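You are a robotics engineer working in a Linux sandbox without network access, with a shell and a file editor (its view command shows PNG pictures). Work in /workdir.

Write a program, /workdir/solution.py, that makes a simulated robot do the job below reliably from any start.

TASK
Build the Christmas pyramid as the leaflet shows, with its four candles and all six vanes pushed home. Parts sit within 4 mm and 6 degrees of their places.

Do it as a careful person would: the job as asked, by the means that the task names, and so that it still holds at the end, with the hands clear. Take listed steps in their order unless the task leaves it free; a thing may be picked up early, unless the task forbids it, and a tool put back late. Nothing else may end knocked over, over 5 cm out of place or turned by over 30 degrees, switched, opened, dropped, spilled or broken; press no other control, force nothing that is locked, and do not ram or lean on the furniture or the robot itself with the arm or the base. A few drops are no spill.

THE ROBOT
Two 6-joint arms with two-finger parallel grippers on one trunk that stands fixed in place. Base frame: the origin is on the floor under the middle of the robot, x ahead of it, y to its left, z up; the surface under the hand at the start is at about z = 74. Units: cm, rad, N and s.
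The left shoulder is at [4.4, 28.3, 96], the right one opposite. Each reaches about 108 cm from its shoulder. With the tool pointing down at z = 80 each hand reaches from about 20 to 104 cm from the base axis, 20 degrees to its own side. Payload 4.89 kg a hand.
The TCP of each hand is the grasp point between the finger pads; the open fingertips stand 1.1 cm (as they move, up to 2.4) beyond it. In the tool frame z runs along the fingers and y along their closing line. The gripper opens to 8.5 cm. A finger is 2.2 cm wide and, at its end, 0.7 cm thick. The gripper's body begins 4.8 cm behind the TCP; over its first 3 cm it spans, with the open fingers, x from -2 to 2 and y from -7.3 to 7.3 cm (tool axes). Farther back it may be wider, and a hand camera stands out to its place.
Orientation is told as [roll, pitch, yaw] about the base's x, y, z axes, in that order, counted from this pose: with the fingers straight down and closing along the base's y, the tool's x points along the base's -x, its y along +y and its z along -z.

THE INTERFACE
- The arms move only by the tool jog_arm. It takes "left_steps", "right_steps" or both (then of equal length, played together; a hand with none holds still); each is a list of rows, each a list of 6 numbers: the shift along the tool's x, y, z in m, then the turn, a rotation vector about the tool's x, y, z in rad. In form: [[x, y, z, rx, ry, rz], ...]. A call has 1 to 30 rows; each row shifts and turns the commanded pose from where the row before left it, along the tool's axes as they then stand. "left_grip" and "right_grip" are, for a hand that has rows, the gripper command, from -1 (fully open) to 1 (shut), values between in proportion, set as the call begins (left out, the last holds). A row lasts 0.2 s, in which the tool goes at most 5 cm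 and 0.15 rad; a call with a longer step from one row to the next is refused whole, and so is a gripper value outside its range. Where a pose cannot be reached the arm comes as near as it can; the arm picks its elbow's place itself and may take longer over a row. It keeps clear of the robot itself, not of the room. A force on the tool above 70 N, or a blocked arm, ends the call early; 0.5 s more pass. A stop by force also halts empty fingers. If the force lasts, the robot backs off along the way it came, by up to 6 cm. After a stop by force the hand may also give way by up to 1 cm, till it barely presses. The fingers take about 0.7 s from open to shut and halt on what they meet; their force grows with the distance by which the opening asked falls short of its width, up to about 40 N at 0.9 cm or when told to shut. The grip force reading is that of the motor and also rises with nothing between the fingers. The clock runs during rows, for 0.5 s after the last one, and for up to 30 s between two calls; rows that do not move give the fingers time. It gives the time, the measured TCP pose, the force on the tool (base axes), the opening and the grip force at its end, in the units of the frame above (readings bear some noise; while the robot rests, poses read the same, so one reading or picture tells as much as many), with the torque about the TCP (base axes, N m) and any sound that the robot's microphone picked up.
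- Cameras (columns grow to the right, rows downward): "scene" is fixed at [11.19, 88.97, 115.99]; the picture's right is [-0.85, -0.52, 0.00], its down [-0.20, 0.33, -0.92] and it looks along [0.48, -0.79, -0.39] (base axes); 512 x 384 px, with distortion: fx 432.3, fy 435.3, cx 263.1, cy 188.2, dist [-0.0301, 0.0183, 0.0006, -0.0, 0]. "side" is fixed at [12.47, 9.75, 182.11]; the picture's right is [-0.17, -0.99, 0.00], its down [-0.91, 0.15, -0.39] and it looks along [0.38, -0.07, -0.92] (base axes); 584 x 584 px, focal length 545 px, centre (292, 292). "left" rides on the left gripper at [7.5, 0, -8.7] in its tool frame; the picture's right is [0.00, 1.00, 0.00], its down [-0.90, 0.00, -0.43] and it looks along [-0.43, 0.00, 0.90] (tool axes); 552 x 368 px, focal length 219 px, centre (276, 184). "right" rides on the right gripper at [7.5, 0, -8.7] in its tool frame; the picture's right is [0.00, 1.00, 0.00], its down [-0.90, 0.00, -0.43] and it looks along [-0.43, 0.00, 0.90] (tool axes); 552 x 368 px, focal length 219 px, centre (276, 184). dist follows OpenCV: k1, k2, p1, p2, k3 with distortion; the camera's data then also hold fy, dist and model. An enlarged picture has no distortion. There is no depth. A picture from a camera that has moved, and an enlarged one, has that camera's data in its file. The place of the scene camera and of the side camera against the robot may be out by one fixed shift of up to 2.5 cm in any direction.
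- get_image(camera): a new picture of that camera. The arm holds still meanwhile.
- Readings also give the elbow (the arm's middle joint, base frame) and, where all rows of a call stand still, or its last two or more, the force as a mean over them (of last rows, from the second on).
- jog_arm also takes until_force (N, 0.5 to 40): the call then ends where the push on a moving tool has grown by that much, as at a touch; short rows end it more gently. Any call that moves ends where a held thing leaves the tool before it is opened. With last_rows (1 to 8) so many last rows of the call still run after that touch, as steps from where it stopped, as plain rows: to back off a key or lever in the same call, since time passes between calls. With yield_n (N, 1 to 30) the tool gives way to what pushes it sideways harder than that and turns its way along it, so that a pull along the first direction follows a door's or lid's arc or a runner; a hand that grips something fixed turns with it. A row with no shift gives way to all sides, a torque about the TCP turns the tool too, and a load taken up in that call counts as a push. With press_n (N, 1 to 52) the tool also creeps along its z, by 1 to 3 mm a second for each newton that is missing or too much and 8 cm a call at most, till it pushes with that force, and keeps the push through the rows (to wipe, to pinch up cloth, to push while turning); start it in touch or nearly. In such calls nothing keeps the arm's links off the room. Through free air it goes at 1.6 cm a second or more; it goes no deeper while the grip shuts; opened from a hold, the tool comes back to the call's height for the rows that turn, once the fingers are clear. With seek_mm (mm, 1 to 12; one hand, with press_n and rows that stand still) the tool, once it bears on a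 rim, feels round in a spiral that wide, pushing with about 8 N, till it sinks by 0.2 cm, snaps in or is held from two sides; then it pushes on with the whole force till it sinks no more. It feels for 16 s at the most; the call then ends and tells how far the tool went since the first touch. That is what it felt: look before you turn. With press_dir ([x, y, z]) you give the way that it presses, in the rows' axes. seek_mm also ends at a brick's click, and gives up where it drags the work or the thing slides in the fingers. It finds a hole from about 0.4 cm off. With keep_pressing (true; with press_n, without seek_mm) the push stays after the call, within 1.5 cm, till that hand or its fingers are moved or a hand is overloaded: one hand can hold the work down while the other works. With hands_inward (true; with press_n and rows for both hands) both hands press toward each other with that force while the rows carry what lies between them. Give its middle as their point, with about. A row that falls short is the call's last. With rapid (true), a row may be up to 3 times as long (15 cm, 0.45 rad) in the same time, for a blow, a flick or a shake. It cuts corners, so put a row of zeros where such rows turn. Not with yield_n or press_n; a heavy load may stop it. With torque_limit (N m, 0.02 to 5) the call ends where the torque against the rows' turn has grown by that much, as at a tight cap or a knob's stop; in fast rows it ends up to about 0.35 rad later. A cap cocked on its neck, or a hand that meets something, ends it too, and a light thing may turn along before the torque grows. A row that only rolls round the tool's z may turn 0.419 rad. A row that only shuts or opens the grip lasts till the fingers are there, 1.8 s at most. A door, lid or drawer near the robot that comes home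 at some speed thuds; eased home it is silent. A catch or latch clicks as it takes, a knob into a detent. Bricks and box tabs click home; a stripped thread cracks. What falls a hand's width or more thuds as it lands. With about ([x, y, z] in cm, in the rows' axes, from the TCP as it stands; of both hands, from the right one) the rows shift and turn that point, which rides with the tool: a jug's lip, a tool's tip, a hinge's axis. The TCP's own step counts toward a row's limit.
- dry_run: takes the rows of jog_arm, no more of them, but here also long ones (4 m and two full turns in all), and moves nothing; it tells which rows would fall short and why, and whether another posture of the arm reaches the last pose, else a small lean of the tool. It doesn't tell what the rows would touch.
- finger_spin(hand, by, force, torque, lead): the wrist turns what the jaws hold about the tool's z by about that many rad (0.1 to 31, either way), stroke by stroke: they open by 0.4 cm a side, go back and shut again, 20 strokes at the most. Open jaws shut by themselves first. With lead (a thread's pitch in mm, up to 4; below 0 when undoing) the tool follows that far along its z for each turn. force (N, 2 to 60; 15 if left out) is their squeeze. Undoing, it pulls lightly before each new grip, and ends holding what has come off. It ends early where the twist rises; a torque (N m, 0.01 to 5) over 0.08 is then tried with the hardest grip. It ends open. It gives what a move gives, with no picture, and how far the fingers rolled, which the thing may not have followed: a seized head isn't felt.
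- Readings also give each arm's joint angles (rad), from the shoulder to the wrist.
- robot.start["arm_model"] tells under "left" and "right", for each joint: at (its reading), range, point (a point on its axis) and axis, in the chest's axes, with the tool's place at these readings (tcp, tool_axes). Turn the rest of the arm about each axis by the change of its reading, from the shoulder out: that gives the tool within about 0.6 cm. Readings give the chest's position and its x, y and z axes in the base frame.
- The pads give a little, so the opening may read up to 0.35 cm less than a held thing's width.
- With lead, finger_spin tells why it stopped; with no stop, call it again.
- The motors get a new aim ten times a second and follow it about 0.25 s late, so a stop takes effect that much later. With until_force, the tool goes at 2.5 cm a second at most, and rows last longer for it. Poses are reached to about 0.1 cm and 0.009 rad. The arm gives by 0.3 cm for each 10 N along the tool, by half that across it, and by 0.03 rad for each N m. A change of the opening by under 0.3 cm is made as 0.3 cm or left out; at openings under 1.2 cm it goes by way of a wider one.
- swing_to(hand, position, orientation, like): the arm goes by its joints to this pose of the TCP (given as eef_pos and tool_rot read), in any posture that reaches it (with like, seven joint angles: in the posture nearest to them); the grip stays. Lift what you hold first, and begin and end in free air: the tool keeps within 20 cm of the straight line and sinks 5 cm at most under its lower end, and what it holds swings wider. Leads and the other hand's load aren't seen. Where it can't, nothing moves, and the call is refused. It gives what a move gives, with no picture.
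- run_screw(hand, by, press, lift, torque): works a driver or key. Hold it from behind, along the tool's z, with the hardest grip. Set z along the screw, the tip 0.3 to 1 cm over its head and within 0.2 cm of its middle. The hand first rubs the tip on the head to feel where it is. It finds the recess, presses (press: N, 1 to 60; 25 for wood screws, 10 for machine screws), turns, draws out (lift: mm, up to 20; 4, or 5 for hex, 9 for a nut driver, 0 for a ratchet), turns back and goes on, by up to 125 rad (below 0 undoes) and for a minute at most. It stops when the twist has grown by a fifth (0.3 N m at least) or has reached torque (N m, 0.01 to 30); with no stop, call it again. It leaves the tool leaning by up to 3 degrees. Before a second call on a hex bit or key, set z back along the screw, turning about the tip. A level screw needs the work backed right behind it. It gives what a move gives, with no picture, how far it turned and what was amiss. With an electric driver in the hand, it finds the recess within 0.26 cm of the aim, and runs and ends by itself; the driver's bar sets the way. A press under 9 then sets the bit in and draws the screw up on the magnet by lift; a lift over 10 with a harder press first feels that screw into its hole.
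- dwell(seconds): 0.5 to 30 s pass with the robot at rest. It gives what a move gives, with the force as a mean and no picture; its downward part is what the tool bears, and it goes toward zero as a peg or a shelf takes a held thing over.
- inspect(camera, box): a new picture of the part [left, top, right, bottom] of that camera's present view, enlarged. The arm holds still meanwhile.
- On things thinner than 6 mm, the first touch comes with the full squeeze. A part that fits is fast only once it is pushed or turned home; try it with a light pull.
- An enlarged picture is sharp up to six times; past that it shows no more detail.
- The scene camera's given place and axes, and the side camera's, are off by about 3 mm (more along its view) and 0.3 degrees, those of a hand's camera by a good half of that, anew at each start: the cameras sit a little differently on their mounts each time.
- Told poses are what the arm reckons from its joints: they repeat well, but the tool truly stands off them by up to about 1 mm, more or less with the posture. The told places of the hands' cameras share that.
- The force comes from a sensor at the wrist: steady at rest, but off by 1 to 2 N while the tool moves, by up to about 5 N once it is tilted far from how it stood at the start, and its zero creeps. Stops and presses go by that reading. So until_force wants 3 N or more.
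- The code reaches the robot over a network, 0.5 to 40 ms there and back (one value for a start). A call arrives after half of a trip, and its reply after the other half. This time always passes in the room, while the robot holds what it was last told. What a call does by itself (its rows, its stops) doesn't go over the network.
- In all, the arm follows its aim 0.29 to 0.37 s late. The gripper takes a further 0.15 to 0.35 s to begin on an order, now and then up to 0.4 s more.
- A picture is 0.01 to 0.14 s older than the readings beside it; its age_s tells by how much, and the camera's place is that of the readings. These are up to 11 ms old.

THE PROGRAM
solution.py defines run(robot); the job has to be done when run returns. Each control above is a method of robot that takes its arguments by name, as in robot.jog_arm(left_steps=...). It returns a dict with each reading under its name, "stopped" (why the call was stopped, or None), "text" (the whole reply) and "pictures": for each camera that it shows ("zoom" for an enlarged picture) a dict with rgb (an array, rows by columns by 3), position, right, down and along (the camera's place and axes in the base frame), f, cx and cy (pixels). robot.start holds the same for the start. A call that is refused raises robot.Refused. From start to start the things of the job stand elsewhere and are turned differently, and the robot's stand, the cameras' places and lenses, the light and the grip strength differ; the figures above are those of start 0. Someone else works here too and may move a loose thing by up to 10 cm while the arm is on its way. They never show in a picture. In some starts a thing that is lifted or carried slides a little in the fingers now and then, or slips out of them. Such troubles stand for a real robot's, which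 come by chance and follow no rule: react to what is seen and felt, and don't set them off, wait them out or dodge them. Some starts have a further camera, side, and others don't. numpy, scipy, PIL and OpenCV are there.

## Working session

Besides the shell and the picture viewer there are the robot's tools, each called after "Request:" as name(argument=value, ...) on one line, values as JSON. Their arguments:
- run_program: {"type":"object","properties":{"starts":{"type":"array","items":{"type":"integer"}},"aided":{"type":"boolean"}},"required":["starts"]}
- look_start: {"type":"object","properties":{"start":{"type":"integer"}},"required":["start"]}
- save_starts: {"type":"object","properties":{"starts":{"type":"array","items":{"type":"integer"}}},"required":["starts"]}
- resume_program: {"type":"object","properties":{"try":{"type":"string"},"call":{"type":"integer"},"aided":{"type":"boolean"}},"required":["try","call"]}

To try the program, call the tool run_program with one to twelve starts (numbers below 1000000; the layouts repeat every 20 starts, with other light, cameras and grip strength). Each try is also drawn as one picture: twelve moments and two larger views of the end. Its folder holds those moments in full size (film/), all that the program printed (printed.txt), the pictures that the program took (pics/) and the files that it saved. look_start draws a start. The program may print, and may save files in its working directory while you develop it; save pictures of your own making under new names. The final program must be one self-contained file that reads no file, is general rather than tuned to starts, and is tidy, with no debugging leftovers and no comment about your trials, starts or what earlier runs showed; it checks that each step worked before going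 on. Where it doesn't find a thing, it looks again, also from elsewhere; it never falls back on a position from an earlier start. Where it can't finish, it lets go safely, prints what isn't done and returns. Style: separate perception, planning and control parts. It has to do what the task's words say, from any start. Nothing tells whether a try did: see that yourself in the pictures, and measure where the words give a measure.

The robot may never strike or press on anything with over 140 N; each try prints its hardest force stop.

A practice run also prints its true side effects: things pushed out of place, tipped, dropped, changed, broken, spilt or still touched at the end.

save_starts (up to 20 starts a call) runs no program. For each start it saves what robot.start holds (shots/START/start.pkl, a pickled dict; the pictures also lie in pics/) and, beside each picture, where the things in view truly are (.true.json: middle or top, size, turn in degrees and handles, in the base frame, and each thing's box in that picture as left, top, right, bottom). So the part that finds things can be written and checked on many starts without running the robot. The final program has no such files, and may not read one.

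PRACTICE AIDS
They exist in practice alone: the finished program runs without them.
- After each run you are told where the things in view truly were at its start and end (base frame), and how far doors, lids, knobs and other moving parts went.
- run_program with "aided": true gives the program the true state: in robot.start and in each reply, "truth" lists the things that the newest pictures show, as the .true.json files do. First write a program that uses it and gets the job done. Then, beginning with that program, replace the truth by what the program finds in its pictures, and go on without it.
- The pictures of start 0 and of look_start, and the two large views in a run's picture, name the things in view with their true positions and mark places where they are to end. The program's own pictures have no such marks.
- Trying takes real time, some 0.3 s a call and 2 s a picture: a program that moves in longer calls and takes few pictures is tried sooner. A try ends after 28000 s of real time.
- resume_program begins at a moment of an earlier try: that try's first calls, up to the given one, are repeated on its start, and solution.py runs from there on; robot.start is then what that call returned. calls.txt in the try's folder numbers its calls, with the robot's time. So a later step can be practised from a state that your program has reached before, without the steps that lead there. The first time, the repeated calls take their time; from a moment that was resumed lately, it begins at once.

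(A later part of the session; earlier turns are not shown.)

```bash
cd /workdir && cat src/a_geom.py src/b_shape.py src/c_parts.py
```

```text
"""Builds the Christmas pyramid with two arms, in the order of its leaflet.

The file has five parts: geometry, solid models, perception, planning and control.
Lengths are in cm, angles in rad and forces in N; poses are 4 x 4 matrices.
"""
import collections
import functools
import itertools

import cv2
import numpy as np
from scipy.sparse.csgraph import dijkstra
from scipy.spatial import ConvexHull, cKDTree
from scipy.spatial.distance import cdist
from scipy.spatial.transform import Rotation

# ======================================================================================
# Geometry
# ======================================================================================

X, Y, Z = np.eye(3)
deg = np.radians


def unit(v):
    v = np.asarray(v, float)
    return v / np.maximum(np.linalg.norm(v, axis=-1, keepdims=True), 1e-12)


def turn(vector):
    """The rotation matrix of a rotation vector."""
    return cv2.Rodrigues(np.asarray(vector, float))[0]


def turn_vector(R):
    return Rotation.from_matrix(R).as_rotvec()


def pose(place=(0, 0, 0), R=None):
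    T = np.eye(4)
    T[:3, 3] = place
    if R is not None:
        T[:3, :3] = R
    return T


def spin(axis, angle):
    return pose(R=turn(np.asarray(axis, float) * angle))


def inverse(T):
    return pose(-T[:3, :3].T @ T[:3, 3], T[:3, :3].T)


def rigid(T):
    """The pose without the skew that rounding errors build up."""
    left, _, right = np.linalg.svd(T[:3, :3])
    return pose(T[:3, 3], left @ right)


def carry(T, points):
    """Points given in the frame T, in the frame that T is given in."""
    return np.asarray(points, float) @ T[:3, :3].T + T[:3, 3]


def shifted(T, offset):
    """The pose moved by an offset along the outer frame's axes."""
    return pose(offset) @ T


def heading(v):
    return np.arctan2(v[1], v[0])


def level(angle):
    return np.array([np.cos(angle), np.sin(angle), 0.0])


def circle(count):
    """That many level directions, evenly spaced."""
    angles = np.linspace(0, 2 * np.pi, count, endpoint=False)
    return np.column_stack([np.cos(angles), np.sin(angles), np.zeros(count)])


def thinned(points, spacing):
    """Indices that keep one point in each cell of a grid."""
    return np.unique(np.round(points / spacing), axis=0, return_index=True)[1]


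def wrap(angle, period=2 * np.pi):
    return (angle + period / 2) % period - period / 2


def angle_between(a, b):
    return np.arctan2(np.linalg.norm(np.cross(a, b)), np.dot(a, b))


def shortest_turn(a, b):
    """The smallest rotation that takes direction a to direction b."""
    axis = np.cross(unit(a), unit(b))
    if np.linalg.norm(axis) < 1e-9:
        axis = np.cross(a, X if abs(unit(a)[0]) < 0.9 else Y)
    return turn(unit(axis) * angle_between(a, b))


def frame_from(place, z, y):
    """A pose with that z axis and its y axis as near to y as can be."""
    z = unit(z)
    x = unit(np.cross(y, z))
    return pose(place, np.column_stack([x, np.cross(z, x), z]))


def apart(A, B):
    """Distance and angle between two poses."""
    return (np.linalg.norm(A[:3, 3] - B[:3, 3]),
            np.linalg.norm(turn_vector(A[:3, :3].T @ B[:3, :3])))


def between(A, B, share):
    """The pose that share of the straight way from A to B."""
    way = turn_vector(A[:3, :3].T @ B[:3, :3])
    return pose(A[:3, 3] + share * (B[:3, 3] - A[:3, 3]), A[:3, :3] @ turn(share * way))


# ======================================================================================
# Solid models
# ======================================================================================

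SKIN = 0.012  # solids are this much smaller than their edges, so as not to hide them


class Shape:
    """Cones about upright axes and convex hulls, with the edges and colours that they show."""

    def __init__(self, grain=0.5):
        self.grain = grain              # spacing of the surface points
        self.cones = np.zeros((0, 6))   # x, y, z0, z1, r0, r1
        self.hulls = []                 # rows of outward plane equations
        self.rims = []                  # x, y, z, r, normals (r, z) of the two faces that meet
        self.lines = []                 # both ends, normals of the two faces that meet
        self.points = np.zeros((0, 3))  # spread over the surface
        self.normals = np.zeros((0, 3))
        self.paints = np.zeros(0, int)

    def _cover(self, paint, points, normals):
        self.points = np.vstack([self.points, points])
        self.normals = np.vstack([self.normals, np.broadcast_to(normals, np.shape(points))])
        self.paints = np.append(self.paints, np.full(len(points), paint))

    def _steps(self, length):
        return int(np.ceil(length / self.grain))

    def turned(self, paint, profile, at=(0, 0), solid=True):
        """Adds a solid of revolution; the profile lists (radius, z) upward.

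        One that is not solid only takes up room: it shows no edges and hides nothing.
        """
        ring = np.array([(0, profile[0][1]), *profile, (0, profile[-1][1])], float)
        steps = np.diff(ring, axis=0)
        normals = unit(np.column_stack([steps[:, 1], -steps[:, 0]]))
        for start, step, (nr, nz) in zip(ring, steps, normals):
            for share in np.linspace(0, 1, self._steps(np.linalg.norm(step)), endpoint=False):
                r, z = start + share * step
                out = circle(max(1, self._steps(2 * np.pi * r)))
                self._cover(paint, (*at, z) + r * out, nr * out + nz * Z)
        if not solid:
            return self
        for (r0, z0), (r1, z1) in zip(profile, profile[1:]):
            if z1 > z0:
                self.cones = np.vstack([self.cones, [*at, z0, z1, r0, r1]])
        for (r, z), below, above in zip(profile, normals, normals[1:]):
            if r > 0.02:
                self.rims.append((*at, z, r, *below, *above))
        return self

    def bore(self, radius, z, at=(0, 0), facing=1):
        """Adds the rim of a hole in a level face."""
        self.rims.append((*at, z, radius, 0, facing, -1, 0))
        return self

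    def hull(self, paint, vertices):
        """Adds the convex solid that those points span."""
        vertices = np.asarray(vertices, float)
        mesh = ConvexHull(vertices)
        self.hulls.append(np.unique(np.round(mesh.equations, 6), axis=0))
        for face, (corners, neighbours) in enumerate(zip(mesh.simplices, mesh.neighbors)):
            one, triangle = mesh.equations[face, :3], vertices[corners]
            count = self._steps(np.linalg.norm(triangle - np.roll(triangle, 1, axis=0), axis=1).max())
            i, j = np.triu_indices(count + 1)
            points = np.column_stack([i, j - i, count - j]) @ triangle / count
            self._cover(paint, points[thinned(points, self.grain)], one)
            for k, other in enumerate(neighbours):
                two = mesh.equations[other, :3]
                if other > face and one @ two < 0.9999:
                    self.lines.append((*vertices[np.delete(corners, k)], one, two))
        return self

    def box(self, paint, x, y, z):
        return self.hull(paint, list(itertools.product(x, y, z)))

    def opening(self, corners, normal):
        """Adds the outline of a hole in a face."""
        for a, b in zip(corners, np.roll(corners, -1, axis=0)):
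            self.lines.append((a, b, unit(normal), unit(np.mean(corners, axis=0) - (a + b) / 2)))
        return self

    def contour(self, eye, step):
        """Points and directions of the edges as seen from eye, and which of them bound the shape."""
        points, tangents, outer = [], [], []

        def segment(a, b, is_outer):
            count = max(1, int(round(np.linalg.norm(b - a) / step)))
            points.append(a + np.outer((np.arange(count) + 0.5) / count, b - a))
            tangents.append(np.tile(unit(b - a), (count, 1)))
            outer.append(np.full(count, is_outer))

        for x, y, z0, z1, r0, r1 in self.cones:
            aside = eye[:2] - (x, y)
            cosine = (r0 + (r1 - r0) * (eye[2] - z0) / (z1 - z0)) / max(np.hypot(*aside), 1e-6)
            if abs(cosine) < 1:
                for sign in (-1, 1):
                    out = level(heading(aside) + sign * np.arccos(cosine))
                    segment((x, y, z0) + r0 * out, (x, y, z1) + r1 * out, True)
        for x, y, z, r, ar, az, br, bz in self.rims:
            out = circle(max(10, int(2 * np.pi * r / step)))
            ring = (x, y, z) + r * out
            radial, rise = np.sum((eye - ring) * out, axis=1), eye[2] - z
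            first, second = ar * radial + az * rise > 0, br * radial + bz * rise > 0
            keep = (first != second) | (first & second & (ar * br + az * bz < 0.6))
            points.append(ring[keep])
            tangents.append(out[keep][:, [1, 0, 2]] * (-1, 1, 0))
            outer.append((first != second)[keep])
        for a, b, one, two in self.lines:
            first, second = (eye - a) @ one > 0, (eye - a) @ two > 0
            if first != second or (first and one @ two < 0.6):
                segment(a, b, first != second)
        return np.vstack(points), np.vstack(tangents), np.concatenate(outer)

    def hides(self, eye, points):
        """Which points lie in or behind the shape, as seen from eye."""
        rays = points - eye
        hidden = np.zeros(len(points), bool)
        if len(self.cones):
            x, y, z0, z1, r0, r1 = self.cones.T
            dx, dy = rays[:, :1], rays[:, 1:2]
            dz = np.where(np.abs(rays[:, 2:]) < 1e-9, 1e-9, rays[:, 2:])
            low, high = (z0 + SKIN - eye[2]) / dz, (z1 - SKIN - eye[2]) / dz
            enter, leave = np.maximum(np.minimum(low, high), 0), np.minimum(np.maximum(low, high), 1)
            slope = (r1 - r0) / (z1 - z0)
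            ex, ey, er = eye[0] - x, eye[1] - y, r0 + slope * (eye[2] - z0) - SKIN * np.hypot(1, slope)
            a = dx ** 2 + dy ** 2 - (slope * dz) ** 2
            b = ex * dx + ey * dy - er * slope * dz
            c = ex ** 2 + ey ** 2 - er ** 2
            nearest = np.clip(-b / np.where(np.abs(a) < 1e-9, 1e-9, a), enter, leave)
            inside = np.min([(a * t + 2 * b) * t + c for t in (enter, leave, nearest)], axis=0) < 0
            hidden |= np.any(inside & (enter < leave), axis=1)
        for planes in self.hulls:
            height = planes[:, :3] @ eye + planes[:, 3] + SKIN
            if height.max() < 0:    # the housing of the camera itself
                continue
            rate = rays @ planes[:, :3].T
            t = -height / np.where(np.abs(rate) < 1e-9, 1e-9, rate)
            enter = np.max(np.where(rate < -1e-9, t, 0), axis=1)
            leave = np.min(np.where(rate >= -1e-9, t, 1), axis=1)
            hidden |= np.maximum(enter, 0) < np.minimum(leave, 1)
        return hidden


TABLE, RACK, PLATE, DARK, PALE, RED, WHITE, GREEN, BRASS, BLACK, PAPER = range(11)   # paints
TABLE_TOP = 74.0

PLATE_TOP = 1.9
SEAT_FLOOR = 1.82
BEARING_TOP = 3.2
SOCKETS = [(-7.5, 0.0), (7.5, 0.0)]
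SOCKET_TOP = 3.38
CUPS = [(x, y) for x in (-6.0, 6.0) for y in (-6.8, 6.8)]
CUP_TOP = 3.18
LOWER_PEG = 1.8
PILLAR_SHOULDER = 11.71
PILLAR_TOP = 13.5
DISC_UNDERSIDE = 1.38
SHAFT_TOP = 16.7
BEAM_THICKNESS = 1.2
HUB_BORE = 2.32
TANG = 2.0
VANE_TIP = 9.4
VANE_RISE = deg(18)
VANE_PITCH = deg(27.7)
SLOT = pose((2.985, 0.0, 2.49)) @ spin(Y, -VANE_RISE)   # a slot's mouth on the hub; x points out of it


class Kind:
    """A sort of thing: its shape, its symmetry and the ways in which it can lie."""

    def __init__(self, name, shape, rests, twins=None, flat=False, propped=()):
        self.name, self.shape = name, shape
        self.rests = [unit(up) for up in rests]   # directions in the part that may point up
        self.propped = [*map(unit, propped)]      # and those that may if one end lies on something
        self.flat = flat                          # it only ever stands on the table itself
        self.floors = [0] if flat else [0, 0.7, 1.9]
        self.round = twins is None                # any turn about its z axis leaves it alike
        self.twins = twins or [np.eye(4)]         # else, the moves that do
        self.middle = (shape.points.min(axis=0) + shape.points.max(axis=0)) / 2
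        self.radius = np.linalg.norm(shape.points - self.middle, axis=1).max()


def turns(axis, count):
    return [spin(axis, 2 * np.pi * k / count) for k in range(count)]


def leaning(*degrees):
    return [turn(Y * deg(angle))[:, 2] for angle in degrees]


def base_kind():
    shape = Shape(0.7).turned(PLATE, [(11.6, 0), (11.6, 1.2), (11.2, PLATE_TOP)])
    shape.turned(BRASS, [(1.2, PLATE_TOP), (1.2, BEARING_TOP)]).bore(0.4, BEARING_TOP)
    for at in SOCKETS:
        shape.turned(PALE, [(1.5, PLATE_TOP), (1.5, SOCKET_TOP)], at).bore(0.7, SOCKET_TOP, at)
    for at in CUPS:
        shape.turned(BRASS, [(1.88, PLATE_TOP), (1.88, 2.0), (1.16, 2.0), (1.16, CUP_TOP)], at)
        shape.bore(0.715, CUP_TOP, at)
    return Kind("base", shape, [Z], turns(Z, 2), flat=True)


def turntable_kind():
    shape = Shape().turned(BRASS, [(0.2, 0), (0.3, 0.1), (0.3, DISC_UNDERSIDE)])
    shape.turned(WHITE, [(5.0, DISC_UNDERSIDE), (5.0, 2.03), (4.88, 2.15)])
    shape.turned(GREEN, [(4.6, 2.5), (4.3, 4.1), (3.4, 7.2), (2.2, 4.1)], solid=False)
    shape.turned(DARK, [(0.78, 2.15), (0.78, 10.58)])
    shape.turned(BRASS, [(0.3, 10.58), (0.3, SHAFT_TOP - 0.12), (0.18, SHAFT_TOP)])
    return Kind("turntable", shape, leaning(0, 17, 108))


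def pillar_kind():
    shape = Shape().turned(DARK, [
        (0.56, 0), (0.68, 0.12), (0.68, LOWER_PEG), (1.07, LOWER_PEG), (1.07, 2.54), (0.86, 2.94),
        (1.03, 4.2), (1.03, 9.4), (0.84, 10.45), (1.07, 10.8), (1.07, PILLAR_SHOULDER),
        (0.487, PILLAR_SHOULDER), (0.487, 13.31), (0.3, PILLAR_TOP)])
    return Kind("pillar", shape, leaning(0, 90), propped=leaning(78, 102))


def candle_kind():
    shape = Shape().turned(RED, [(0.586, 0), (0.686, 0.1), (0.686, 6.59), (0.195, 7.4)])
    return Kind("candle", shape, leaning(0, 90), propped=leaning(66, 114))


def beam_kind():
    half = BEAM_THICKNESS / 2
    shape = Shape().box(PALE, (-9.5, 9.5), (-1.4, 1.4), (-half, half))
    for side in (-1, 1):
        shape.bore(0.35, side * half, facing=side)
        for at in SOCKETS:
            shape.bore(0.54, side * half, at, side)
    return Kind("beam", shape, [Z, Y], [a @ b for a in turns(Z, 2) for b in turns(X, 2)])


def hub_kind():
    shape = Shape().turned(DARK, [(1.1, 0), (1.1, 1.0), (3.456, 1.0), (2.755, 3.18)])
    shape.turned(BRASS, [(0.745, 3.18), (0.745, 5.1), (0.49, 5.37)])
    mouth = [(3.07, -0.47, 2.143), (3.07, 0.47, 2.143), (2.88, 0.47, 2.731), (2.88, -0.47, 2.731)]
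    for twin in turns(Z, 6):
        shape.opening(carry(twin, mouth), carry(twin, (1, 0, 0.32)))
    return Kind("hub", shape, leaning(0, 23, 108, 136), turns(Z, 6))


def vane_kind():
    shape = Shape().box(PALE, (-TANG, 0), (-0.45, 0.45), (-0.27, 0.27))
    shape.box(PALE, (0, 2.97), (-0.6, 0.6), (-0.56, 0.56))
    outline = [(2.7, 1.4), (8.4, 2.42), (8.9, 2.28), (9.25, 1.96), (VANE_TIP, 1.5)]
    blade = [(x, y, z) for x, half in outline for y in (-half, half) for z in (-0.115, 0.115)]
    shape.hull(PALE, carry(spin(X, VANE_PITCH), blade))
    ups = [turn(X * VANE_PITCH) @ up for up in leaning(-6, -24, 12)]
    return Kind("vane", shape, ups[:1], turns(X, 2), propped=ups[1:])


def candle_rack_kind():
    shape = Shape(0.8).box(RACK, (-9.25, 9.25), (-12.5, 12.5), (0, 1.9))
    return Kind("candle rack", shape, [Z], turns(Z, 2), flat=True)


def vane_rack_kind():
    shape = Shape(0.7).box(RACK, (-18.4, 9.6), (-5.0, 5.0), (0, 0.8))
    section = [(0, 0.8), (2.63, 0.8), (2.63, 2.26), (2.14, 3.64), (0, 2.96)]
    for side in (-1, 1):
        shape.hull(RACK, [(x, side * y, z) for x in (-9, 9) for y, z in section])
    shape.turned(BRASS, [(0.25, 0.8), (0.25, 2.9)], (-14.4, 0))
    return Kind("vane rack", shape, [Z], [np.eye(4)], flat=True)


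def leaflet_kind():
    board = [(x + thick, y, z) for x, z in ((0, 0), (14.7, 26.4)) for y in (-21.2, 21.2) for thick in (0, 0.3)]
    shape = Shape(1.2).hull(PAPER, board)
    return Kind("leaflet", shape, [Z], [np.eye(4)], flat=True)


BASE, TURNTABLE, PILLAR, CANDLE = base_kind(), turntable_kind(), pillar_kind(), candle_kind()
BEAM, HUB, VANE = beam_kind(), hub_kind(), vane_kind()
CANDLE_RACK, VANE_RACK, LEAFLET = candle_rack_kind(), vane_rack_kind(), leaflet_kind()

RACKED = {  # for the parts that come in a rack: its kind, and their places in it, whichever way round it stands
    CANDLE: (CANDLE_RACK, [side @ pose((-6.8, y, 0.6)) for side in turns(Z, 2) for y in (-9.6, -3.4, 2.8, 9.0)]),
    PILLAR: (CANDLE_RACK, [side @ pose((6.3, y, 0.6)) for side in turns(Z, 2) for y in (-9.45, -3.0)]),
    VANE: (VANE_RACK, [side @ pose((x, 2.42, 2.87)) @ spin(Z, np.pi / 2) @ spin(Y, -deg(16.7))
                       for side in turns(Z, 2) for x in (-7.2, 0, 7.2)])}

OPEN = 8.5
FINGER_THICKNESS = 0.67


def fingertip(width):
    """How far the fingertips stand beyond the TCP at that opening."""
    return np.sqrt(5.7 ** 2 - (width / 2 - 0.62) ** 2) - 3.22


def gripper_boxes(width):
    """Low and high corners of the boxes that hold the hand's +y half, in the tool frame."""
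    inner, tip = width / 2, fingertip(width)
    return np.array([
        [(-1.1, inner, tip - 3.74), (1.1, inner + FINGER_THICKNESS, tip)],
        [(-0.75, inner, -4.8), (0.75, inner + 1.4, tip - 0.7)],
        [(-1.4, inner, -4.8), (1.4, inner + 3.0, tip - 3.8)],
        [(-2.0, inner, -4.8), (2.0, inner + 4.3, tip - 5.6)],
        [(-2.0, -7.0, -7.8), (2.0, 7.0, -4.8)],
        [(-4.3, -6.5, -11.0), (4.3, 6.5, -7.8)],
        [(-4.3, -4.3, -20.0), (4.3, 4.3, -11.0)],
        [(4.3, -2.2, -12.5), (9.3, 2.2, -7.3)]])


@functools.lru_cache(maxsize=None)
def gripper_kind(width):
    """The hand at that opening."""
    shape = Shape(1.0)
    for low, high in gripper_boxes(width):
        for side in (1, -1) if low[1] >= 0 else (1,):
            shape.box(BLACK, (low[0], high[0]), (side * low[1], side * high[1]), (low[2], high[2]))
    return Kind("hand", shape, [], [np.eye(4)])


def pads_kind(width):
    """The finger pads alone, with their rounded tips."""
    shape = Shape(1.0)
    outline = [(1.1, 3.74), (1.1, 0.42), (1.04, 0.21), (0.89, 0.06), (0.68, 0)]
    for side in (1, -1):
        shape.hull(BLACK, [(sign * x, side * (width / 2 + y), fingertip(width) - back)
                           for x, back in outline for sign in (1, -1) for y in (0, FINGER_THICKNESS)])
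    return Kind("pads", shape, [], [np.eye(4)])


class Link:
    """A frame that hangs on another one, or else on the room."""

    def __init__(self, offset, parent=None):
        self.offset, self.parent = offset, parent

    @property
    def pose(self):
        return self.offset if self.parent is None else self.parent.pose @ self.offset

    def place(self, T):
        self.offset = rigid(T if self.parent is None else inverse(self.parent.pose) @ T)

    def hang_on(self, parent):
        T, self.parent = self.pose, parent
        self.place(T)

    def chain(self):
        return [self] + (self.parent.chain() if self.parent else [])


class Thing(Link):
    """A thing of some kind, where it is believed to be."""

    def __init__(self, kind, offset, parent=None):
        super().__init__(offset, parent)
        self.kind = kind

    @property
    def middle(self):
        return carry(self.pose, self.kind.middle)

    @property
    def points(self):
        return carry(self.pose, self.kind.shape.points)

    def hides(self, eye, points):
        """Which points lie in or behind the thing, as seen from eye."""
        back = inverse(self.pose)
        eye, points = carry(back, eye), carry(back, points)
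        aside = np.cross(unit(points - eye), self.kind.middle - eye)
        hidden = np.sum(aside ** 2, axis=1) < self.kind.radius ** 2
        if hidden.any():
            hidden[hidden] = self.kind.shape.hides(eye, points[hidden])
        return hidden


class Seat(Link):
    """The place of a part in the pyramid; a part that sits there hangs on it."""

    def __init__(self, kind, offset, parent, depth, hosts=(), aside=0.0, press=2.5, play=(0.03, 0.008)):
        super().__init__(offset, parent)
        self.kind, self.part, self.nominal = kind, None, offset
        self.depth = depth      # how far out the part has to be to come free
        self.hosts = hosts      # the seats of the parts that take this one, if it isn't the base that does
        self.aside = aside      # how far aside the part has to be for the hand's camera to see past it
        self.press = press      # the push that shows it to be home
        self.play = play        # how far it may shift and tilt once it is there
        self.way = X if kind is VANE else Z

    @property
    def outward(self):
        return self.pose[:3, :3] @ self.way

    @property
    def mouth(self):
        return self.pose[:3, 3] + (0 if self.kind is VANE else self.depth) * self.outward

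    def reset(self):
        """Back to the drawing, but for the turn about its axis."""
        turned = inverse(self.nominal) @ self.offset
        self.offset = self.nominal @ spin(Z, heading(turned[:3, 0]) if self.kind is HUB else 0)

    def take(self, part):
        self.part, part.parent, part.offset = part, self, np.eye(4)


def leaflet(base):
    """The seats in the order in which the leaflet fills them; opposite vanes follow each other, for balance."""
    turntable = Seat(TURNTABLE, pose((0, 0, SEAT_FLOOR)), base, BEARING_TOP - SEAT_FLOOR, play=(0.05, 0.015))
    pillars = [Seat(PILLAR, pose((*at, SEAT_FLOOR)), base, SOCKET_TOP - SEAT_FLOOR) for at in SOCKETS]
    candles = [Seat(CANDLE, pose((*at, SEAT_FLOOR)), base, CUP_TOP - SEAT_FLOOR, press=8.0) for at in CUPS]
    beam = Seat(BEAM, pose((0, 0, SEAT_FLOOR + PILLAR_SHOULDER + BEAM_THICKNESS / 2)), base,
                SHAFT_TOP - PILLAR_SHOULDER, [turntable, *pillars], aside=3.5)
    hub = Seat(HUB, pose((0, 0, SHAFT_TOP - HUB_BORE)), turntable, HUB_BORE, [turntable, beam], aside=5.5,
               play=(0.1, 0.025))
    vanes = [Seat(VANE, HUB.twins[k] @ SLOT, hub, TANG, [hub], press=1.0, play=(0.05, 0.04))
             for k in (0, 3, 1, 4, 2, 5)]
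    return [turntable, *pillars, *candles, beam, hub, *vanes]
```

```bash
cd /workdir && cat src/d_fit.py src/e_find.py
```

```text
# ======================================================================================
# Perception: fitting the models to the edges in pictures
# ======================================================================================

FAINT = 1.5         # edges weaker than this are grain
PIXEL_NOISE = 1.5
DIRECTIONS = 8      # edges are sorted into so many directions


class View:
    """A picture from a hand's camera, with where the hands stood for it."""

    def __init__(self, picture, tool, mount, hands):
        self.tool, self.mount, self.hands = Link(tool), mount, hands
        self.rgb = np.asarray(picture["rgb"])
        self.size = np.array(self.rgb.shape[1::-1])
        self.focal, self.centre = picture["f"], np.array([picture["cx"], picture["cy"]]) - 0.5
        lab = cv2.cvtColor(self.rgb.astype(np.float32) / 255, cv2.COLOR_RGB2Lab)
        self.lab = cv2.GaussianBlur(lab, (0, 0), 0.8)
        self.chances = None

    @property
    def pose(self):
        return self.tool.offset @ self.mount.offset

    @property
    def eye(self):
        return self.pose[:3, 3]

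    def project(self, points):
        local = carry(inverse(self.pose), points)
        return self.centre + self.focal * local[..., :2] / np.maximum(local[..., 2:], 1e-3)

    def within(self, pixels, border=3):
        return np.all((pixels > border) & (pixels < self.size - 1 - border), axis=-1)

    def scale(self, point):
        """Pixels to the cm at that point."""
        return self.focal / np.linalg.norm(point - self.eye)

    def sees(self, points, things):
        seen = self.within(self.project(points))
        for thing in [*self.hands, *things]:
            seen[seen] = ~thing.hides(self.eye, points[seen])
        return seen

    def edge_distance(self):
        """For each direction of an edge, how far each pixel lies from such an edge."""
        du, dv = (cv2.Sobel(self.lab, cv2.CV_32F, *order, scale=1 / 8) for order in ((1, 0), (0, 1)))
        uu, uv, vv = (cv2.GaussianBlur(np.sum(a * b, axis=2), (0, 0), 0.8)
                      for a, b in ((du, du), (du, dv), (dv, dv)))
        angle, strength = np.arctan2(2 * uv, uu - vv) / 2, np.sqrt(np.hypot(uu - vv, 2 * uv))
        ridge = cv2.Canny((20 * strength * np.cos(angle)).astype(np.int16),
                          (20 * strength * np.sin(angle)).astype(np.int16), 20 * FAINT, 30 * FAINT, L2gradient=True)
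        maps = []
        for k in range(DIRECTIONS):
            alike = np.abs(wrap(angle - k * np.pi / DIRECTIONS, np.pi)) < np.pi / DIRECTIONS
            maps.append(cv2.distanceTransform(np.uint8(~alike | (ridge == 0)), cv2.DIST_L2, 3))
        return np.array(maps)

    def lookup(self, maps, layers, pixels):
        u, v = np.moveaxis(np.clip(np.rint(pixels), 0, self.size - 1).astype(int), -1, 0)
        return maps[layers, v, u]

    def edges_near(self, pixels, normals, window):
        """For each pixel, how far along its normal the likeliest edge lies, and its strength."""
        steps = np.arange(-window - 1.5, window + 1.6, 0.5)
        line = pixels[:, None] + normals[:, None] * steps[:, None]
        along = normals[:, None, ::-1] * (-1, 1)
        profile = sum(cv2.remap(self.lab, (line + aside * along).astype(np.float32), None,
                                cv2.INTER_LINEAR, borderMode=cv2.BORDER_REPLICATE)
                      for aside in (-1.5, 0, 1.5)) / 3
        slope = np.linalg.norm(profile[:, 2:] - profile[:, :-2], axis=2)
        before, here, after, steps = slope[:, :-2], slope[:, 1:-1], slope[:, 2:], steps[2:-2]
        merit = (here >= before) * (here > after) * here / (here + 3) * np.exp(-1.4 * (steps / window) ** 2)
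        best = np.arange(len(pixels)), merit.argmax(axis=1)
        bend = np.minimum(before[best] - 2 * here[best] + after[best], -1e-6)
        offset = steps[best[1]] + 0.5 * np.clip(0.5 * (before[best] - after[best]) / bend, -1, 1)
        return offset, np.where(merit[best] > 0, here[best], 0)


class Outline:
    """The edges of a thing that a view should show, in the thing's own frame."""

    def __init__(self, view, thing, things, spacing):
        self.view, self.thing = view, thing
        eye = carry(inverse(thing.pose), view.eye)
        points, tangents, outer = thing.kind.shape.contour(eye, spacing / view.scale(thing.middle))
        seen = view.sees(carry(thing.pose, points), {thing, *things})
        self.points, self.tangents, self.outer = points[seen], tangents[seen], outer[seen]

    def __len__(self):
        return len(self.points)

    def in_picture(self):
        """The points in the room, their pixels and the edges' normals there."""
        T = self.thing.pose
        points = carry(T, self.points)
        pixels = self.view.project(points)
        along = unit(self.view.project(carry(T, self.points + 0.01 * self.tangents)) - pixels)
        return points, pixels, along[:, ::-1] * (-1, 1)

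    def nearness(self, tolerance, pixels=None):
        """How many of the points have a like edge within that many pixels, the nearer ones counting more."""
        _, own, normals = self.in_picture()
        layers = np.rint(np.arctan2(normals[:, 1], normals[:, 0]) * DIRECTIONS / np.pi).astype(int) % DIRECTIONS
        distance = self.view.lookup(self.view.edge_distance, layers, own if pixels is None else pixels)
        return np.sum(np.maximum(0, 1 - distance / max(tolerance, 2.0)), axis=-1)


def outlines(views, shown, things, spacing=4.0):
    """What the views should show of some things; one that hangs on a view's tool is in that view alone."""
    tools = [view.tool for view in views]
    found = (Outline(view, thing, things, spacing) for view in views for thing in shown
             if thing.parent is view.tool or thing.parent not in tools)
    return [outline for outline in found if len(outline) > 3]


class Slack:
    """How far a link may be from where it is believed: three shifts and three turns of a frame."""

    def __init__(self, link, shifts, twists, frame=None):
        self.link, self.start = link, link.offset
        self.spread = np.maximum(np.r_[np.ones(3) * shifts, np.ones(3) * twists], 1e-5)
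        self.pivot = np.eye(4) if frame is None else inverse(link.pose) @ frame
        self.taken = np.zeros(6)

    def take(self, amounts):
        self.taken = amounts
        self.link.offset = rigid(self.start @ self.pivot @ pose(amounts[:3], turn(amounts[3:])) @ inverse(self.pivot))

    def acts_on(self, outline):
        """The frame in which the link moves the outline against its camera, and the sign."""
        view = outline.view
        if self.link is view.mount:
            return view.pose @ self.pivot, -1
        sign = (self.link in outline.thing.chain()) - (self.link is view.tool)
        return self.link.pose @ self.pivot, sign


def fit(views, shown, slacks, things, windows=(5, 4, 3, 2.5, 2, 2)):
    """Moves the links within their slack till the models' edges lie on those in the pictures."""
    stiffness = np.concatenate([slack.spread for slack in slacks]) ** -2.0
    for index, window in enumerate(windows):
        if index % 3 == 0:
            drawn = outlines(views, shown, things)
        taken = np.concatenate([slack.taken for slack in slacks])
        matrix, pull = np.diag(stiffness), -stiffness * taken
        for outline in drawn:
            view = outline.view
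            points, pixels, normals = outline.in_picture()
            offset, strength = view.edges_near(pixels, normals, window)
            weight = (strength > FAINT) * strength / (strength + 3) / PIXEL_NOISE ** 2
            weight *= np.clip(1 - (offset / (1.1 * window)) ** 2, 0, 1) ** 2
            depth = (points - view.eye) @ view.pose[:3, 2]
            gradient = np.column_stack([view.focal * normals, -np.sum(normals * (pixels - view.centre), axis=1)])
            gradient = gradient @ view.pose[:3, :3].T / depth[:, None]
            jacobian = np.zeros((len(points), len(taken)))
            for k, slack in enumerate(slacks):
                frame, sign = slack.acts_on(outline)
                if sign:
                    lever = np.cross(points - frame[:3, 3], gradient)
                    jacobian[:, 6 * k:6 * k + 6] = sign * np.hstack([gradient @ frame[:3, :3], lever @ frame[:3, :3]])
            matrix += jacobian.T @ (jacobian * weight[:, None])
            pull += jacobian.T @ (weight * offset)
        for slack, amounts in zip(slacks, (taken + np.linalg.solve(matrix, pull)).reshape(-1, 6)):
            slack.take(amounts)


def scan(views, shown, slack, things, rounds=4, tries=600):
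    """Tries many places within one slack and moves its link to the one where most edges agree."""
    drawn = outlines(views, shown, things, spacing=7.0)
    swings = [moved_pixels(outline, slack, np.diag(slack.spread)) - outline.in_picture()[1] for outline in drawn]
    reach = max([np.abs(swing).mean(axis=1).max() for swing in swings], default=0)
    dice = np.random.default_rng(0)
    seeds, spread = slack.taken[None], slack.spread
    for _ in range(rounds):
        moves = np.vstack([seeds, seeds[dice.integers(len(seeds), size=tries)] + spread * dice.normal(size=(tries, 6))])
        near = sum(outline.nearness(0.5 * reach, moved_pixels(outline, slack, moves - slack.taken))
                   for outline in drawn)
        score = near / (1 + sum(map(len, drawn))) - 0.004 * np.sum((moves / slack.spread) ** 2, axis=1)
        seeds, spread, reach = moves[np.argsort(-score)[:12]], spread * 0.45, reach * 0.45
    slack.take(seeds[0])


def moved_pixels(outline, slack, amounts):
    """Where the outline's points would appear for each row of further small moves of the link."""
    frame, sign = slack.acts_on(outline)
    points = carry(outline.thing.pose, outline.points) - frame[:3, 3]
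    turned = Rotation.from_rotvec(sign * amounts[:, 3:] @ frame[:3, :3].T).as_matrix()
    places = frame[:3, 3] + sign * amounts[:, :3] @ frame[:3, :3].T
    return outline.view.project(points @ turned.transpose(0, 2, 1) + places[:, None])


def edge_support(views, thing, things):
    """The share of the thing's visible silhouette that has an edge right under it."""
    hits = []
    for outline in outlines(views, [thing], things):
        _, pixels, normals = outline.in_picture()
        offset, strength = outline.view.edges_near(pixels, normals, 3.0)
        tolerance = max(0.9, 0.035 * outline.view.scale(thing.middle))
        hits.extend(((np.abs(offset) < tolerance) & (strength > FAINT))[outline.outer])
    return np.sum(hits) / (len(hits) + 2)


# ======================================================================================
# Perception: finding things by their colours
# ======================================================================================

# Each paint's log(R/G), log(G/B) and log brightness against the table's, then their spreads.
PAINTS = np.array([
    (0.00, 0.00, 0.00, 0.035, 0.035, 0.35),    # TABLE
    (0.21, 0.23, 0.10, 0.035, 0.045, 0.40),    # RACK
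    (0.49, 0.39, -0.14, 0.045, 0.06, 0.25),    # PLATE
    (0.44, 0.32, -0.45, 0.075, 0.08, 0.28),    # DARK
    (0.34, 0.48, 0.20, 0.050, 0.09, 0.35),     # PALE
    (1.10, 0.17, -0.30, 0.330, 0.11, 0.40),    # RED
    (0.12, 0.115, 0.40, 0.04, 0.04, 0.35),    # WHITE
    (-0.28, 0.50, -0.45, 0.120, 0.14, 0.35),   # GREEN
    (0.45, 0.92, -0.30, 0.120, 0.28, 0.45),    # BRASS
    (0.15, 0.15, -0.85, 0.080, 0.08, 0.28),    # BLACK
    (0.165, 0.18, 0.62, 0.03, 0.035, 0.22),    # PAPER
], np.float32)
KINDRED = {DARK: PLATE, PLATE: DARK, WHITE: PAPER, PAPER: WHITE}   # paints that shade makes alike
CELL = 0.5
WORK_AREA = np.array([(12.0, -72.0), (105.0, 78.0)])


def tones(view):
    r, g, b = np.moveaxis(np.log(cv2.GaussianBlur(view.rgb.astype(np.float32), (0, 0), 0.9) + 8), 2, 0)
    return np.dstack([r - g, g - b, (r + g + b) / 3])


def table_tone(views):
    """The commonest colour over the middle of the work area, as one camera shows it."""
    spots = np.array(list(itertools.product(np.arange(40, 80, 1.5), np.arange(-45, 55, 1.5), [TABLE_TOP])))
    found = np.vstack([view.lookup(tones(view)[None], 0, view.project(spots[view.sees(spots, [])])) for view in views])
    sample = found[::len(found) // 400 + 1]
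    alike = np.linalg.norm(found[:, None, :2] - sample[:, :2], axis=2) < 0.04
    return np.median(found[alike[:, alike.sum(axis=0).argmax()]], axis=0)


def paint_chances(view):
    """For each paint, how likely each pixel shows it."""
    if view.chances is None:
        tone = tones(view) - view.mount.table_tone
        likely = np.array([(1 + np.sum(((tone - paint[:3]) / paint[3:]) ** 2, axis=2) / 8) ** -5 for paint in PAINTS])
        view.chances = likely / (likely.sum(axis=0) + 0.004)
    return view.chances


def colour_support(views, thing, things):
    """How much of the thing's visible surface has one of its own colours."""
    shape, hits = thing.kind.shape, []
    paints = np.unique([*shape.paints, *(KINDRED.get(paint, paint) for paint in set(shape.paints))])
    pick = np.flatnonzero(shape.paints != GREEN)[::len(shape.points) // 300 + 1]
    points, normals = thing.points[pick], shape.normals[pick] @ thing.pose[:3, :3].T
    for view in views:
        facing = points[np.sum(unit(view.eye - points) * normals, axis=1) > 0.4]
        pixels = view.project(facing[view.sees(facing, {thing, *things})])
        hits.extend(view.lookup(paint_chances(view), paints[:, None], pixels).sum(axis=0))
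    return np.sum(hits) / (len(hits) + 1)


def support(views, thing, things):
    """From 0 to 1, how well the pictures bear out that the thing is there."""
    return edge_support(views, thing, things) * min(1.0, colour_support(views, thing, things) / 0.6)


class Evidence:
    """What colour the views give to each cell of the space over the table."""

    def __init__(self, views, things):
        self.views, self.layers = views, {}
        self.size = tuple(int(n) for n in (WORK_AREA[1] - WORK_AREA[0]) / CELL)
        self.weights = [self._unexplained(view, things) for view in views]
        blue = np.uint8(self.layer(TABLE, 0) > 0.5)
        patches = cv2.findContours(cv2.morphologyEx(blue, cv2.MORPH_OPEN, np.ones((7, 7))),
                                   cv2.RETR_EXTERNAL, cv2.CHAIN_APPROX_SIMPLE)[0]
        self.on_table = np.zeros_like(blue)
        if patches:
            largest = max(map(cv2.contourArea, patches))
            outline = np.vstack([patch for patch in patches if cv2.contourArea(patch) > 0.15 * largest])
            cv2.fillConvexPoly(self.on_table, cv2.convexHull(outline), 1)
        self.inland = CELL * cv2.distanceTransform(np.pad(self.on_table, 1), cv2.DIST_L2, 3)[1:-1, 1:-1]
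        self.on_table = cv2.dilate(self.on_table, np.ones((9, 9)))

    def is_on_table(self, points, margin):
        """Whether all the points lie over the table, that far from its edges."""
        i, j = np.clip(np.rint((points[:, :2] - WORK_AREA[0]) / CELL).astype(int), 0, np.subtract(self.size, 1)).T
< truncated lines 294-300 >
            points, paints = thing.points, thing.kind.shape.paints
            depth = (points - view.eye) @ view.pose[:3, 2]
            pixels = view.project(points)
            keep = (depth > 3) & view.within(pixels, -20)
            radii = np.ceil(0.6 * thing.kind.shape.grain * view.focal / depth[keep]).astype(int)
            for pixel, radius, paint in zip(np.rint(pixels[keep]).astype(int).tolist(), radii.tolist(), paints[keep]):
                cv2.circle(free[-1 if thing in view.hands else paint], pixel, radius, 0, -1)
        return free

    def layer(self, paint, storey):
        """The mean chance of a paint over the views, in one level slice of cells."""
        if (paint, storey) not in self.layers:
            total, count = 0, 0
            for view, free in zip(self.views, self.weights):
                corner = (*WORK_AREA[0], TABLE_TOP + storey * CELL)
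                lens = np.array([[view.focal, 0, view.centre[0]], [0, view.focal, view.centre[1]], [0, 0, 1]])
                to_pixels = lens @ view.pose[:3, :3].T @ np.column_stack([CELL * X, CELL * Y, corner - view.eye])
                both = np.dstack([paint_chances(view)[paint] * free[paint] * free[-1], free[-1]])
                both = cv2.warpPerspective(both, to_pixels, self.size, flags=cv2.INTER_LINEAR | cv2.WARP_INVERSE_MAP)
                total, count = total + both[..., 0], count + both[..., 1]
            self.layers[paint, storey] = (total + 0.05) / (count + 0.25)
        return self.layers[paint, storey]

    def _scores(self, points, paints, weights):
        """The weighted evidence for some coloured points, shifted to every cell of the table."""
        columns, rows = self.size
        score = np.zeros((rows, columns), np.float32)
        for (i, j, storey), paint, weight in zip(np.rint(points / CELL).astype(int).tolist(), paints, weights):
            source = self.layer(paint, storey)[max(j, 0):rows + min(j, 0), max(i, 0):columns + min(i, 0)]
            score[max(-j, 0):rows + min(-j, 0), max(-i, 0):columns + min(-i, 0)] += np.float32(weight) * source
        return score * self.on_table

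    def candidates(self, kind, count):
        """The likeliest poses of a thing of that kind, best first."""
        found = []
        for up in kind.rests + kind.propped:
            points, paints, weights, lowest = template(kind, up)
            for yaw, floor in itertools.product(yaws(kind, up), kind.floors):
                T = pose((0, 0, floor - lowest)) @ spin(Z, yaw)
                score = self._scores(carry(T, points), paints, weights)
                for _ in range(min(count, 5)):
                    _, best, _, cell = cv2.minMaxLoc(score)
                    place = (*(WORK_AREA[0] + CELL * np.array(cell)), TABLE_TOP)
                    found.append((best, shifted(T, place) @ pose(R=shortest_turn(up, Z)) @ pose(-kind.middle)))
                    cv2.circle(score, cell, int(3 / CELL), 0, -1)
        chosen = []
        for best, T in sorted(found, key=lambda item: -item[0]):
            if best > 0.15 and len(chosen) < count:
                if all(pose_gap(kind, T, other) > max(1.1, 0.15 * kind.radius) for other in chosen):
                    chosen.append(T)
        return chosen


def yaws(kind, up):
    """The turns worth trying for a thing that lies with that side up."""
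    upright = up[2] > 0.999
    if kind is LEAFLET:     # it faces its reader
        return deg(np.arange(-45, 46, 3))
    if upright and (kind.round or kind is HUB):
        return [0.0]
    period = np.pi if upright and len(kind.twins) > 1 else 2 * np.pi
    return np.linspace(0, period, int(period * min(kind.radius, 16) / 1.1), endpoint=False)


def template(kind, up):
    """Points in and round a thing that lies with that side up, about its middle, with their paints and weights."""
    shape, R = kind.shape, shortest_turn(up, Z)
    points, normals = (shape.points - kind.middle) @ R.T, shape.normals @ R.T
    lowest = points[:, 2].min()
    dice = np.random.default_rng(0)
    height = points[:, 2] - lowest if kind.flat else np.zeros(len(points))
    inside = np.flatnonzero((normals[:, 2] > -0.4) & (height < 7))
    share = np.bincount(shape.paints[inside])[shape.paints[inside]] ** -0.5
    inside = dice.choice(inside, 90, p=share / share.sum())
    beside = points + (2.0 if kind.flat else 1.2) * unit(normals * (1, 1, 0))
    clear = (np.abs(normals[:, 2] - 0.2) < 0.6) & (height < 2) & (cKDTree(points).query(beside)[0] > 0.9)
    outside = dice.choice(np.flatnonzero(clear), 50)
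    return (np.vstack([points[inside] - 0.25 * normals[inside], beside[outside]]),
            shape.paints[np.r_[inside, outside]], np.r_[np.full(90, 1 / 90), np.full(50, -0.7 / 50)], lowest)


def pose_gap(kind, A, B):
    """How far the points of a thing lie from each other in two poses, its symmetry aside."""
    points = kind.shape.points[::len(kind.shape.points) // 40]
    if kind.round:
        points = points * Z
    return min(np.linalg.norm(carry(A @ twin, points) - carry(B, points), axis=1).max() for twin in kind.twins)


def loose_slack(thing, shift):
    """The slack of a thing that lies about: one that lies flat only slides and turns."""
    twist = min(shift / thing.kind.radius, 0.3)
    frame = pose(thing.middle)
    if thing.kind.flat:
        return Slack(thing, (shift, shift, 0.1), (0, 0, twist), frame)
    return Slack(thing, (shift, shift, 0.6 * shift), twist, frame)


def settle_on(views, thing, things, shift):
    """Fits a thing that is about that far from where it is believed; gives the pictures' support."""
    slack = loose_slack(thing, shift)
    scan(views, [thing], slack, things)
    fit(views, [thing], [slack], things)
    return support(views, thing, things)


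def overlaps(thing, things):
    """Whether the thing would take up the room of another."""
    points = thing.points[::3]
    for other in things:
        if np.linalg.norm(other.middle - thing.middle) < other.kind.radius + thing.kind.radius:
            if np.mean(cKDTree(other.points).query(points)[0] < 0.6) > (0.3 if other.kind is thing.kind else 0.7):
                return True
    return False


BORNE_OUT, BARELY_SHOWN = 0.45, 0.3     # levels of support


def is_shown(views, thing, things):
    return sum(map(len, outlines(views, [thing], things))) > 60


def is_doubtful(views, thing, things):
    """Whether the views bear a thing out so poorly that it wants a closer look."""
    if thing.kind.flat or not is_shown(views, thing, things):
        return False
    return support(views, thing, things) < (BARELY_SHOWN if thing.parent else 0.62)


def is_absent(views, thing, things):
    return is_shown(views, thing, things) and support(views, thing, things) < 0.2


def is_still_there(views, thing, things):
    """Fits a thing anew about its known place; one that the views don't show is taken to have stayed."""
    if not is_shown(views, thing, things):
        return True
    known = thing.offset
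    if best_fit(views, thing, things, [loose_slack(thing, 0.3)]) > BORNE_OUT:
        return True
    thing.offset = known
    return False


def find_base(views, base, things):
    """Looks for the base, with what stands on it, all over the table; tells whether it was found."""
    best = (BORNE_OUT, base.offset)
    known, others = base.pose, [thing for thing in things if base not in thing.chain()]
    for T in Evidence(views, others).candidates(BASE, 10):
        base.place(min((T @ twin for twin in BASE.twins), key=lambda T: apart(T, known)[1]))
        best = max(best, (settle_on(views, base, things, 0.6), base.offset), key=lambda item: item[0])
    base.offset = best[1]
    return best[0] > BORNE_OUT


def search(views, kind, count, things):
    """Up to that many things of a kind that the views show, besides the known things."""
    found, enough = [], BARELY_SHOWN if kind.flat else BORNE_OUT    # racks show their edges poorly

    def try_places(places):
        tried = [Thing(kind, T) for T in places]
        scores = [settle_on(views, thing, things + found, 0.6) for thing in tried]
        for k in np.argsort(scores)[::-1]:
            if scores[k] > enough and len(found) < count and not overlaps(tried[k], things + found):
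                found.append(tried[k])

    rack, places = RACKED.get(kind, (None, []))
    try_places([thing.pose @ place for thing in things if thing.kind is rack for place in places])
    if len(found) < count:
        try_places(Evidence(views, things + found).candidates(kind, 5 * (count - len(found)) + 3))
    return found


# ======================================================================================
# Perception: measuring from close by
# ======================================================================================

def best_fit(views, thing, things, slacks):
    """Fits a thing within the narrowest of some slacks, unless a wider one explains the pictures better."""
    best = (-1.0, None)
    for slack in slacks:
        slack.link.offset = slack.start
        scan(views, [thing], slack, things)
        fit(views, [thing], [slack], things)
        borne = support(views, thing, things)
        if borne > best[0] + 0.04:
            best = (borne, slack.link.offset)
    slack.link.offset = best[1]
    return best[0]


def locate(views, thing, things):
    """Measures where a loose thing lies; gives the pictures' support.

    From afar a rod looks much the same end for end, and in its rack or on top of it, so these are tried too.
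    """
    slacks = [loose_slack(thing, shift) for shift in (0.25, 0.7, 1.6)]
    if thing.kind in (CANDLE, PILLAR):
        flip = pose(thing.kind.middle) @ spin(X, np.pi) @ pose(-thing.kind.middle)
        thing.offset = shifted(thing.pose, 1.6 * Z) if thing.pose[2, 2] > 0.9 else thing.pose @ flip
        slacks.append(loose_slack(thing, 0.7))
    return best_fit(views, thing, things, slacks)


def grip_slack(part, scale=1.0):
    """The slack of a held part, which can only slide and turn between the pads."""
    return Slack(part, (0.25 * scale, 0.04, 0.25 * scale), (0.015, 0.05 * scale, 0.015),
                 part.parent.pose @ pose((0, 0, 1)))


def seat_slack(seat, twist=0.0):
    shift, tilt = seat.play
    return Slack(seat, shift, (tilt, tilt, twist))


def base_slack(base):
    return Slack(base, (0.15, 0.15, 0.1), (0.002, 0.002, 0.01))


def set_flat(thing):
    thing.offset = pose((*thing.offset[:2, 3], TABLE_TOP)) @ spin(Z, heading(thing.offset[:3, 0]))


def keep_above_table(thing):
    thing.place(shifted(thing.pose, max(0.0, TABLE_TOP - thing.points[:, 2].min()) * Z))


def slot_contrast(views, hub, things):
    """How much darker than the wood beside them the hub's open slots look, summed over slots and views."""
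    spots = [(0, y, z) for y in (-0.6, 0.6, -0.36, 0, 0.36) for z in (-0.2, 0.05)]
    total = 0.0
    for view, twin in itertools.product(views, HUB.twins):
        mouth = hub.pose @ twin @ SLOT
        if unit(view.eye - mouth[:3, 3]) @ mouth[:3, 0] > 0.3:
            points = carry(mouth, spots)
            seen = view.sees(points, [thing for thing in things if thing is not hub]).reshape(5, 2).all(axis=1)
            light = view.lookup(view.lab[None, ..., 0], 0, view.project(points)).reshape(5, 2).mean(axis=1) + 2
            if seen[2:].all() and seen[:2].any():
                total += max(0.0, 1 - light[2:].mean() / light[:2][seen[:2]].min()) * seen[:2].mean()
    return total


def turn_rotor(views, seat, things, span):
    """Turns the hub's seat by up to so many degrees, till its vanes and its open slots fit the pictures."""
    vanes = [thing for thing in things if thing.kind is VANE and seat in thing.chain()]
    rotor = [thing for thing in things if seat in thing.chain()]

    def merit(angle, tolerance):
        seat.offset = start @ spin(Z, deg(angle))
        total = slot_contrast(views, seat.part, things) - 0.025 * min(abs(angle), 10)
        for vane in vanes:
            drawn = outlines(views, [vane], rotor, spacing=7.0)
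            near = sum(outline.nearness(tolerance * outline.view.scale(vane.middle)) for outline in drawn)
            total += near / (sum(map(len, drawn)) + 15)
        return total

    start = seat.offset
    coarse = max(np.arange(-span, span + 1, 3.0), key=lambda angle: merit(angle, 0.45))
    fine = max(coarse + np.arange(-2.0, 2.5), key=lambda angle: merit(angle, 0.3))
    seat.offset = start @ spin(Z, deg(fine))


def try_depths(views, part, things):
    """A hand's own camera hardly tells how far off the held part is, so it is fitted from nearer and farther too."""
    known, best = part.pose, (edge_support(views, part, things) + 0.02, part.offset)
    for shift in (0.4, -0.4):
        part.place(shifted(known, shift * unit(known[:3, 3] - views[0].eye)))
        fit(views, [part], [grip_slack(part)], things, (8, 6, 4, 3, 2.5, 2))
        best = max(best, (edge_support(views, part, things), part.offset), key=lambda item: item[0])
    part.offset = best[1]


def measure_seat(views, seat, base, things, part):
    """Fits the things that make up a seat, and a part in or near it, to the own and the other hand's view."""
    hosts, slacks = [host.part for host in seat.hosts], [seat_slack(host) for host in seat.hosts]
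    if seat.kind is not VANE:
        hosts, slacks = [base, *hosts], [base_slack(base), *slacks]
    sway = Slack(views[1].tool, 0.1, 0.002)
    scan(views[:1], hosts, slacks[0], things)
    scan(views[1:], hosts, sway, things)
    for slack in slacks[1:]:
        scan(views, [slack.link.part], slack, things)
    if seat.kind is VANE:
        fit(views, hosts, [*slacks, sway], things, (8, 6, 4))
        turn_rotor(views, seat.parent, things, 30)
        slacks = [seat_slack(seat.parent, 0.03)]
    loose = Slack(part, 0.15, 0.04) if part.parent is seat else grip_slack(part)
    scan(views, [part], loose, things)
    fit(views, hosts + [part], [*slacks, sway, loose], things, (8, 6, 4, 3, 2.5, 2, 2, 2))
    if part is not seat.part:
        try_depths(views, part, things)
    elif seat.kind is HUB:
        turn_rotor(views, seat, things, 30)
    return edge_support(views, hosts[0], things), edge_support(views, part, things)


def hub_retreat(views, seat, things):
    """How far the hub has moved back along a vane's slot since it was measured."""
    hub, slack = [seat.parent.part], Slack(seat.parent, (0.6, 0.15, 0.15), 0.02, seat.pose)
    scan(views, hub, slack, things)
    fit(views, hub, [slack], things)
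    seat.parent.offset = slack.start
    return -slack.taken[0]


def misfit(seat):
    """How far the seated part stands out of its seat, how far beside it, and its tilt."""
    offset = seat.part.offset
    out = offset[:3, 3] @ seat.way
    tilt = angle_between(offset[:3, :3] @ seat.way, seat.way)
    return out, np.linalg.norm(offset[:3, 3] - out * seat.way), tilt


def is_home(seat):
    out, beside, tilt = misfit(seat)
    return out < (0.17 if seat.kind is VANE else 0.28) and beside < 0.35 and tilt < deg(5.5)
```

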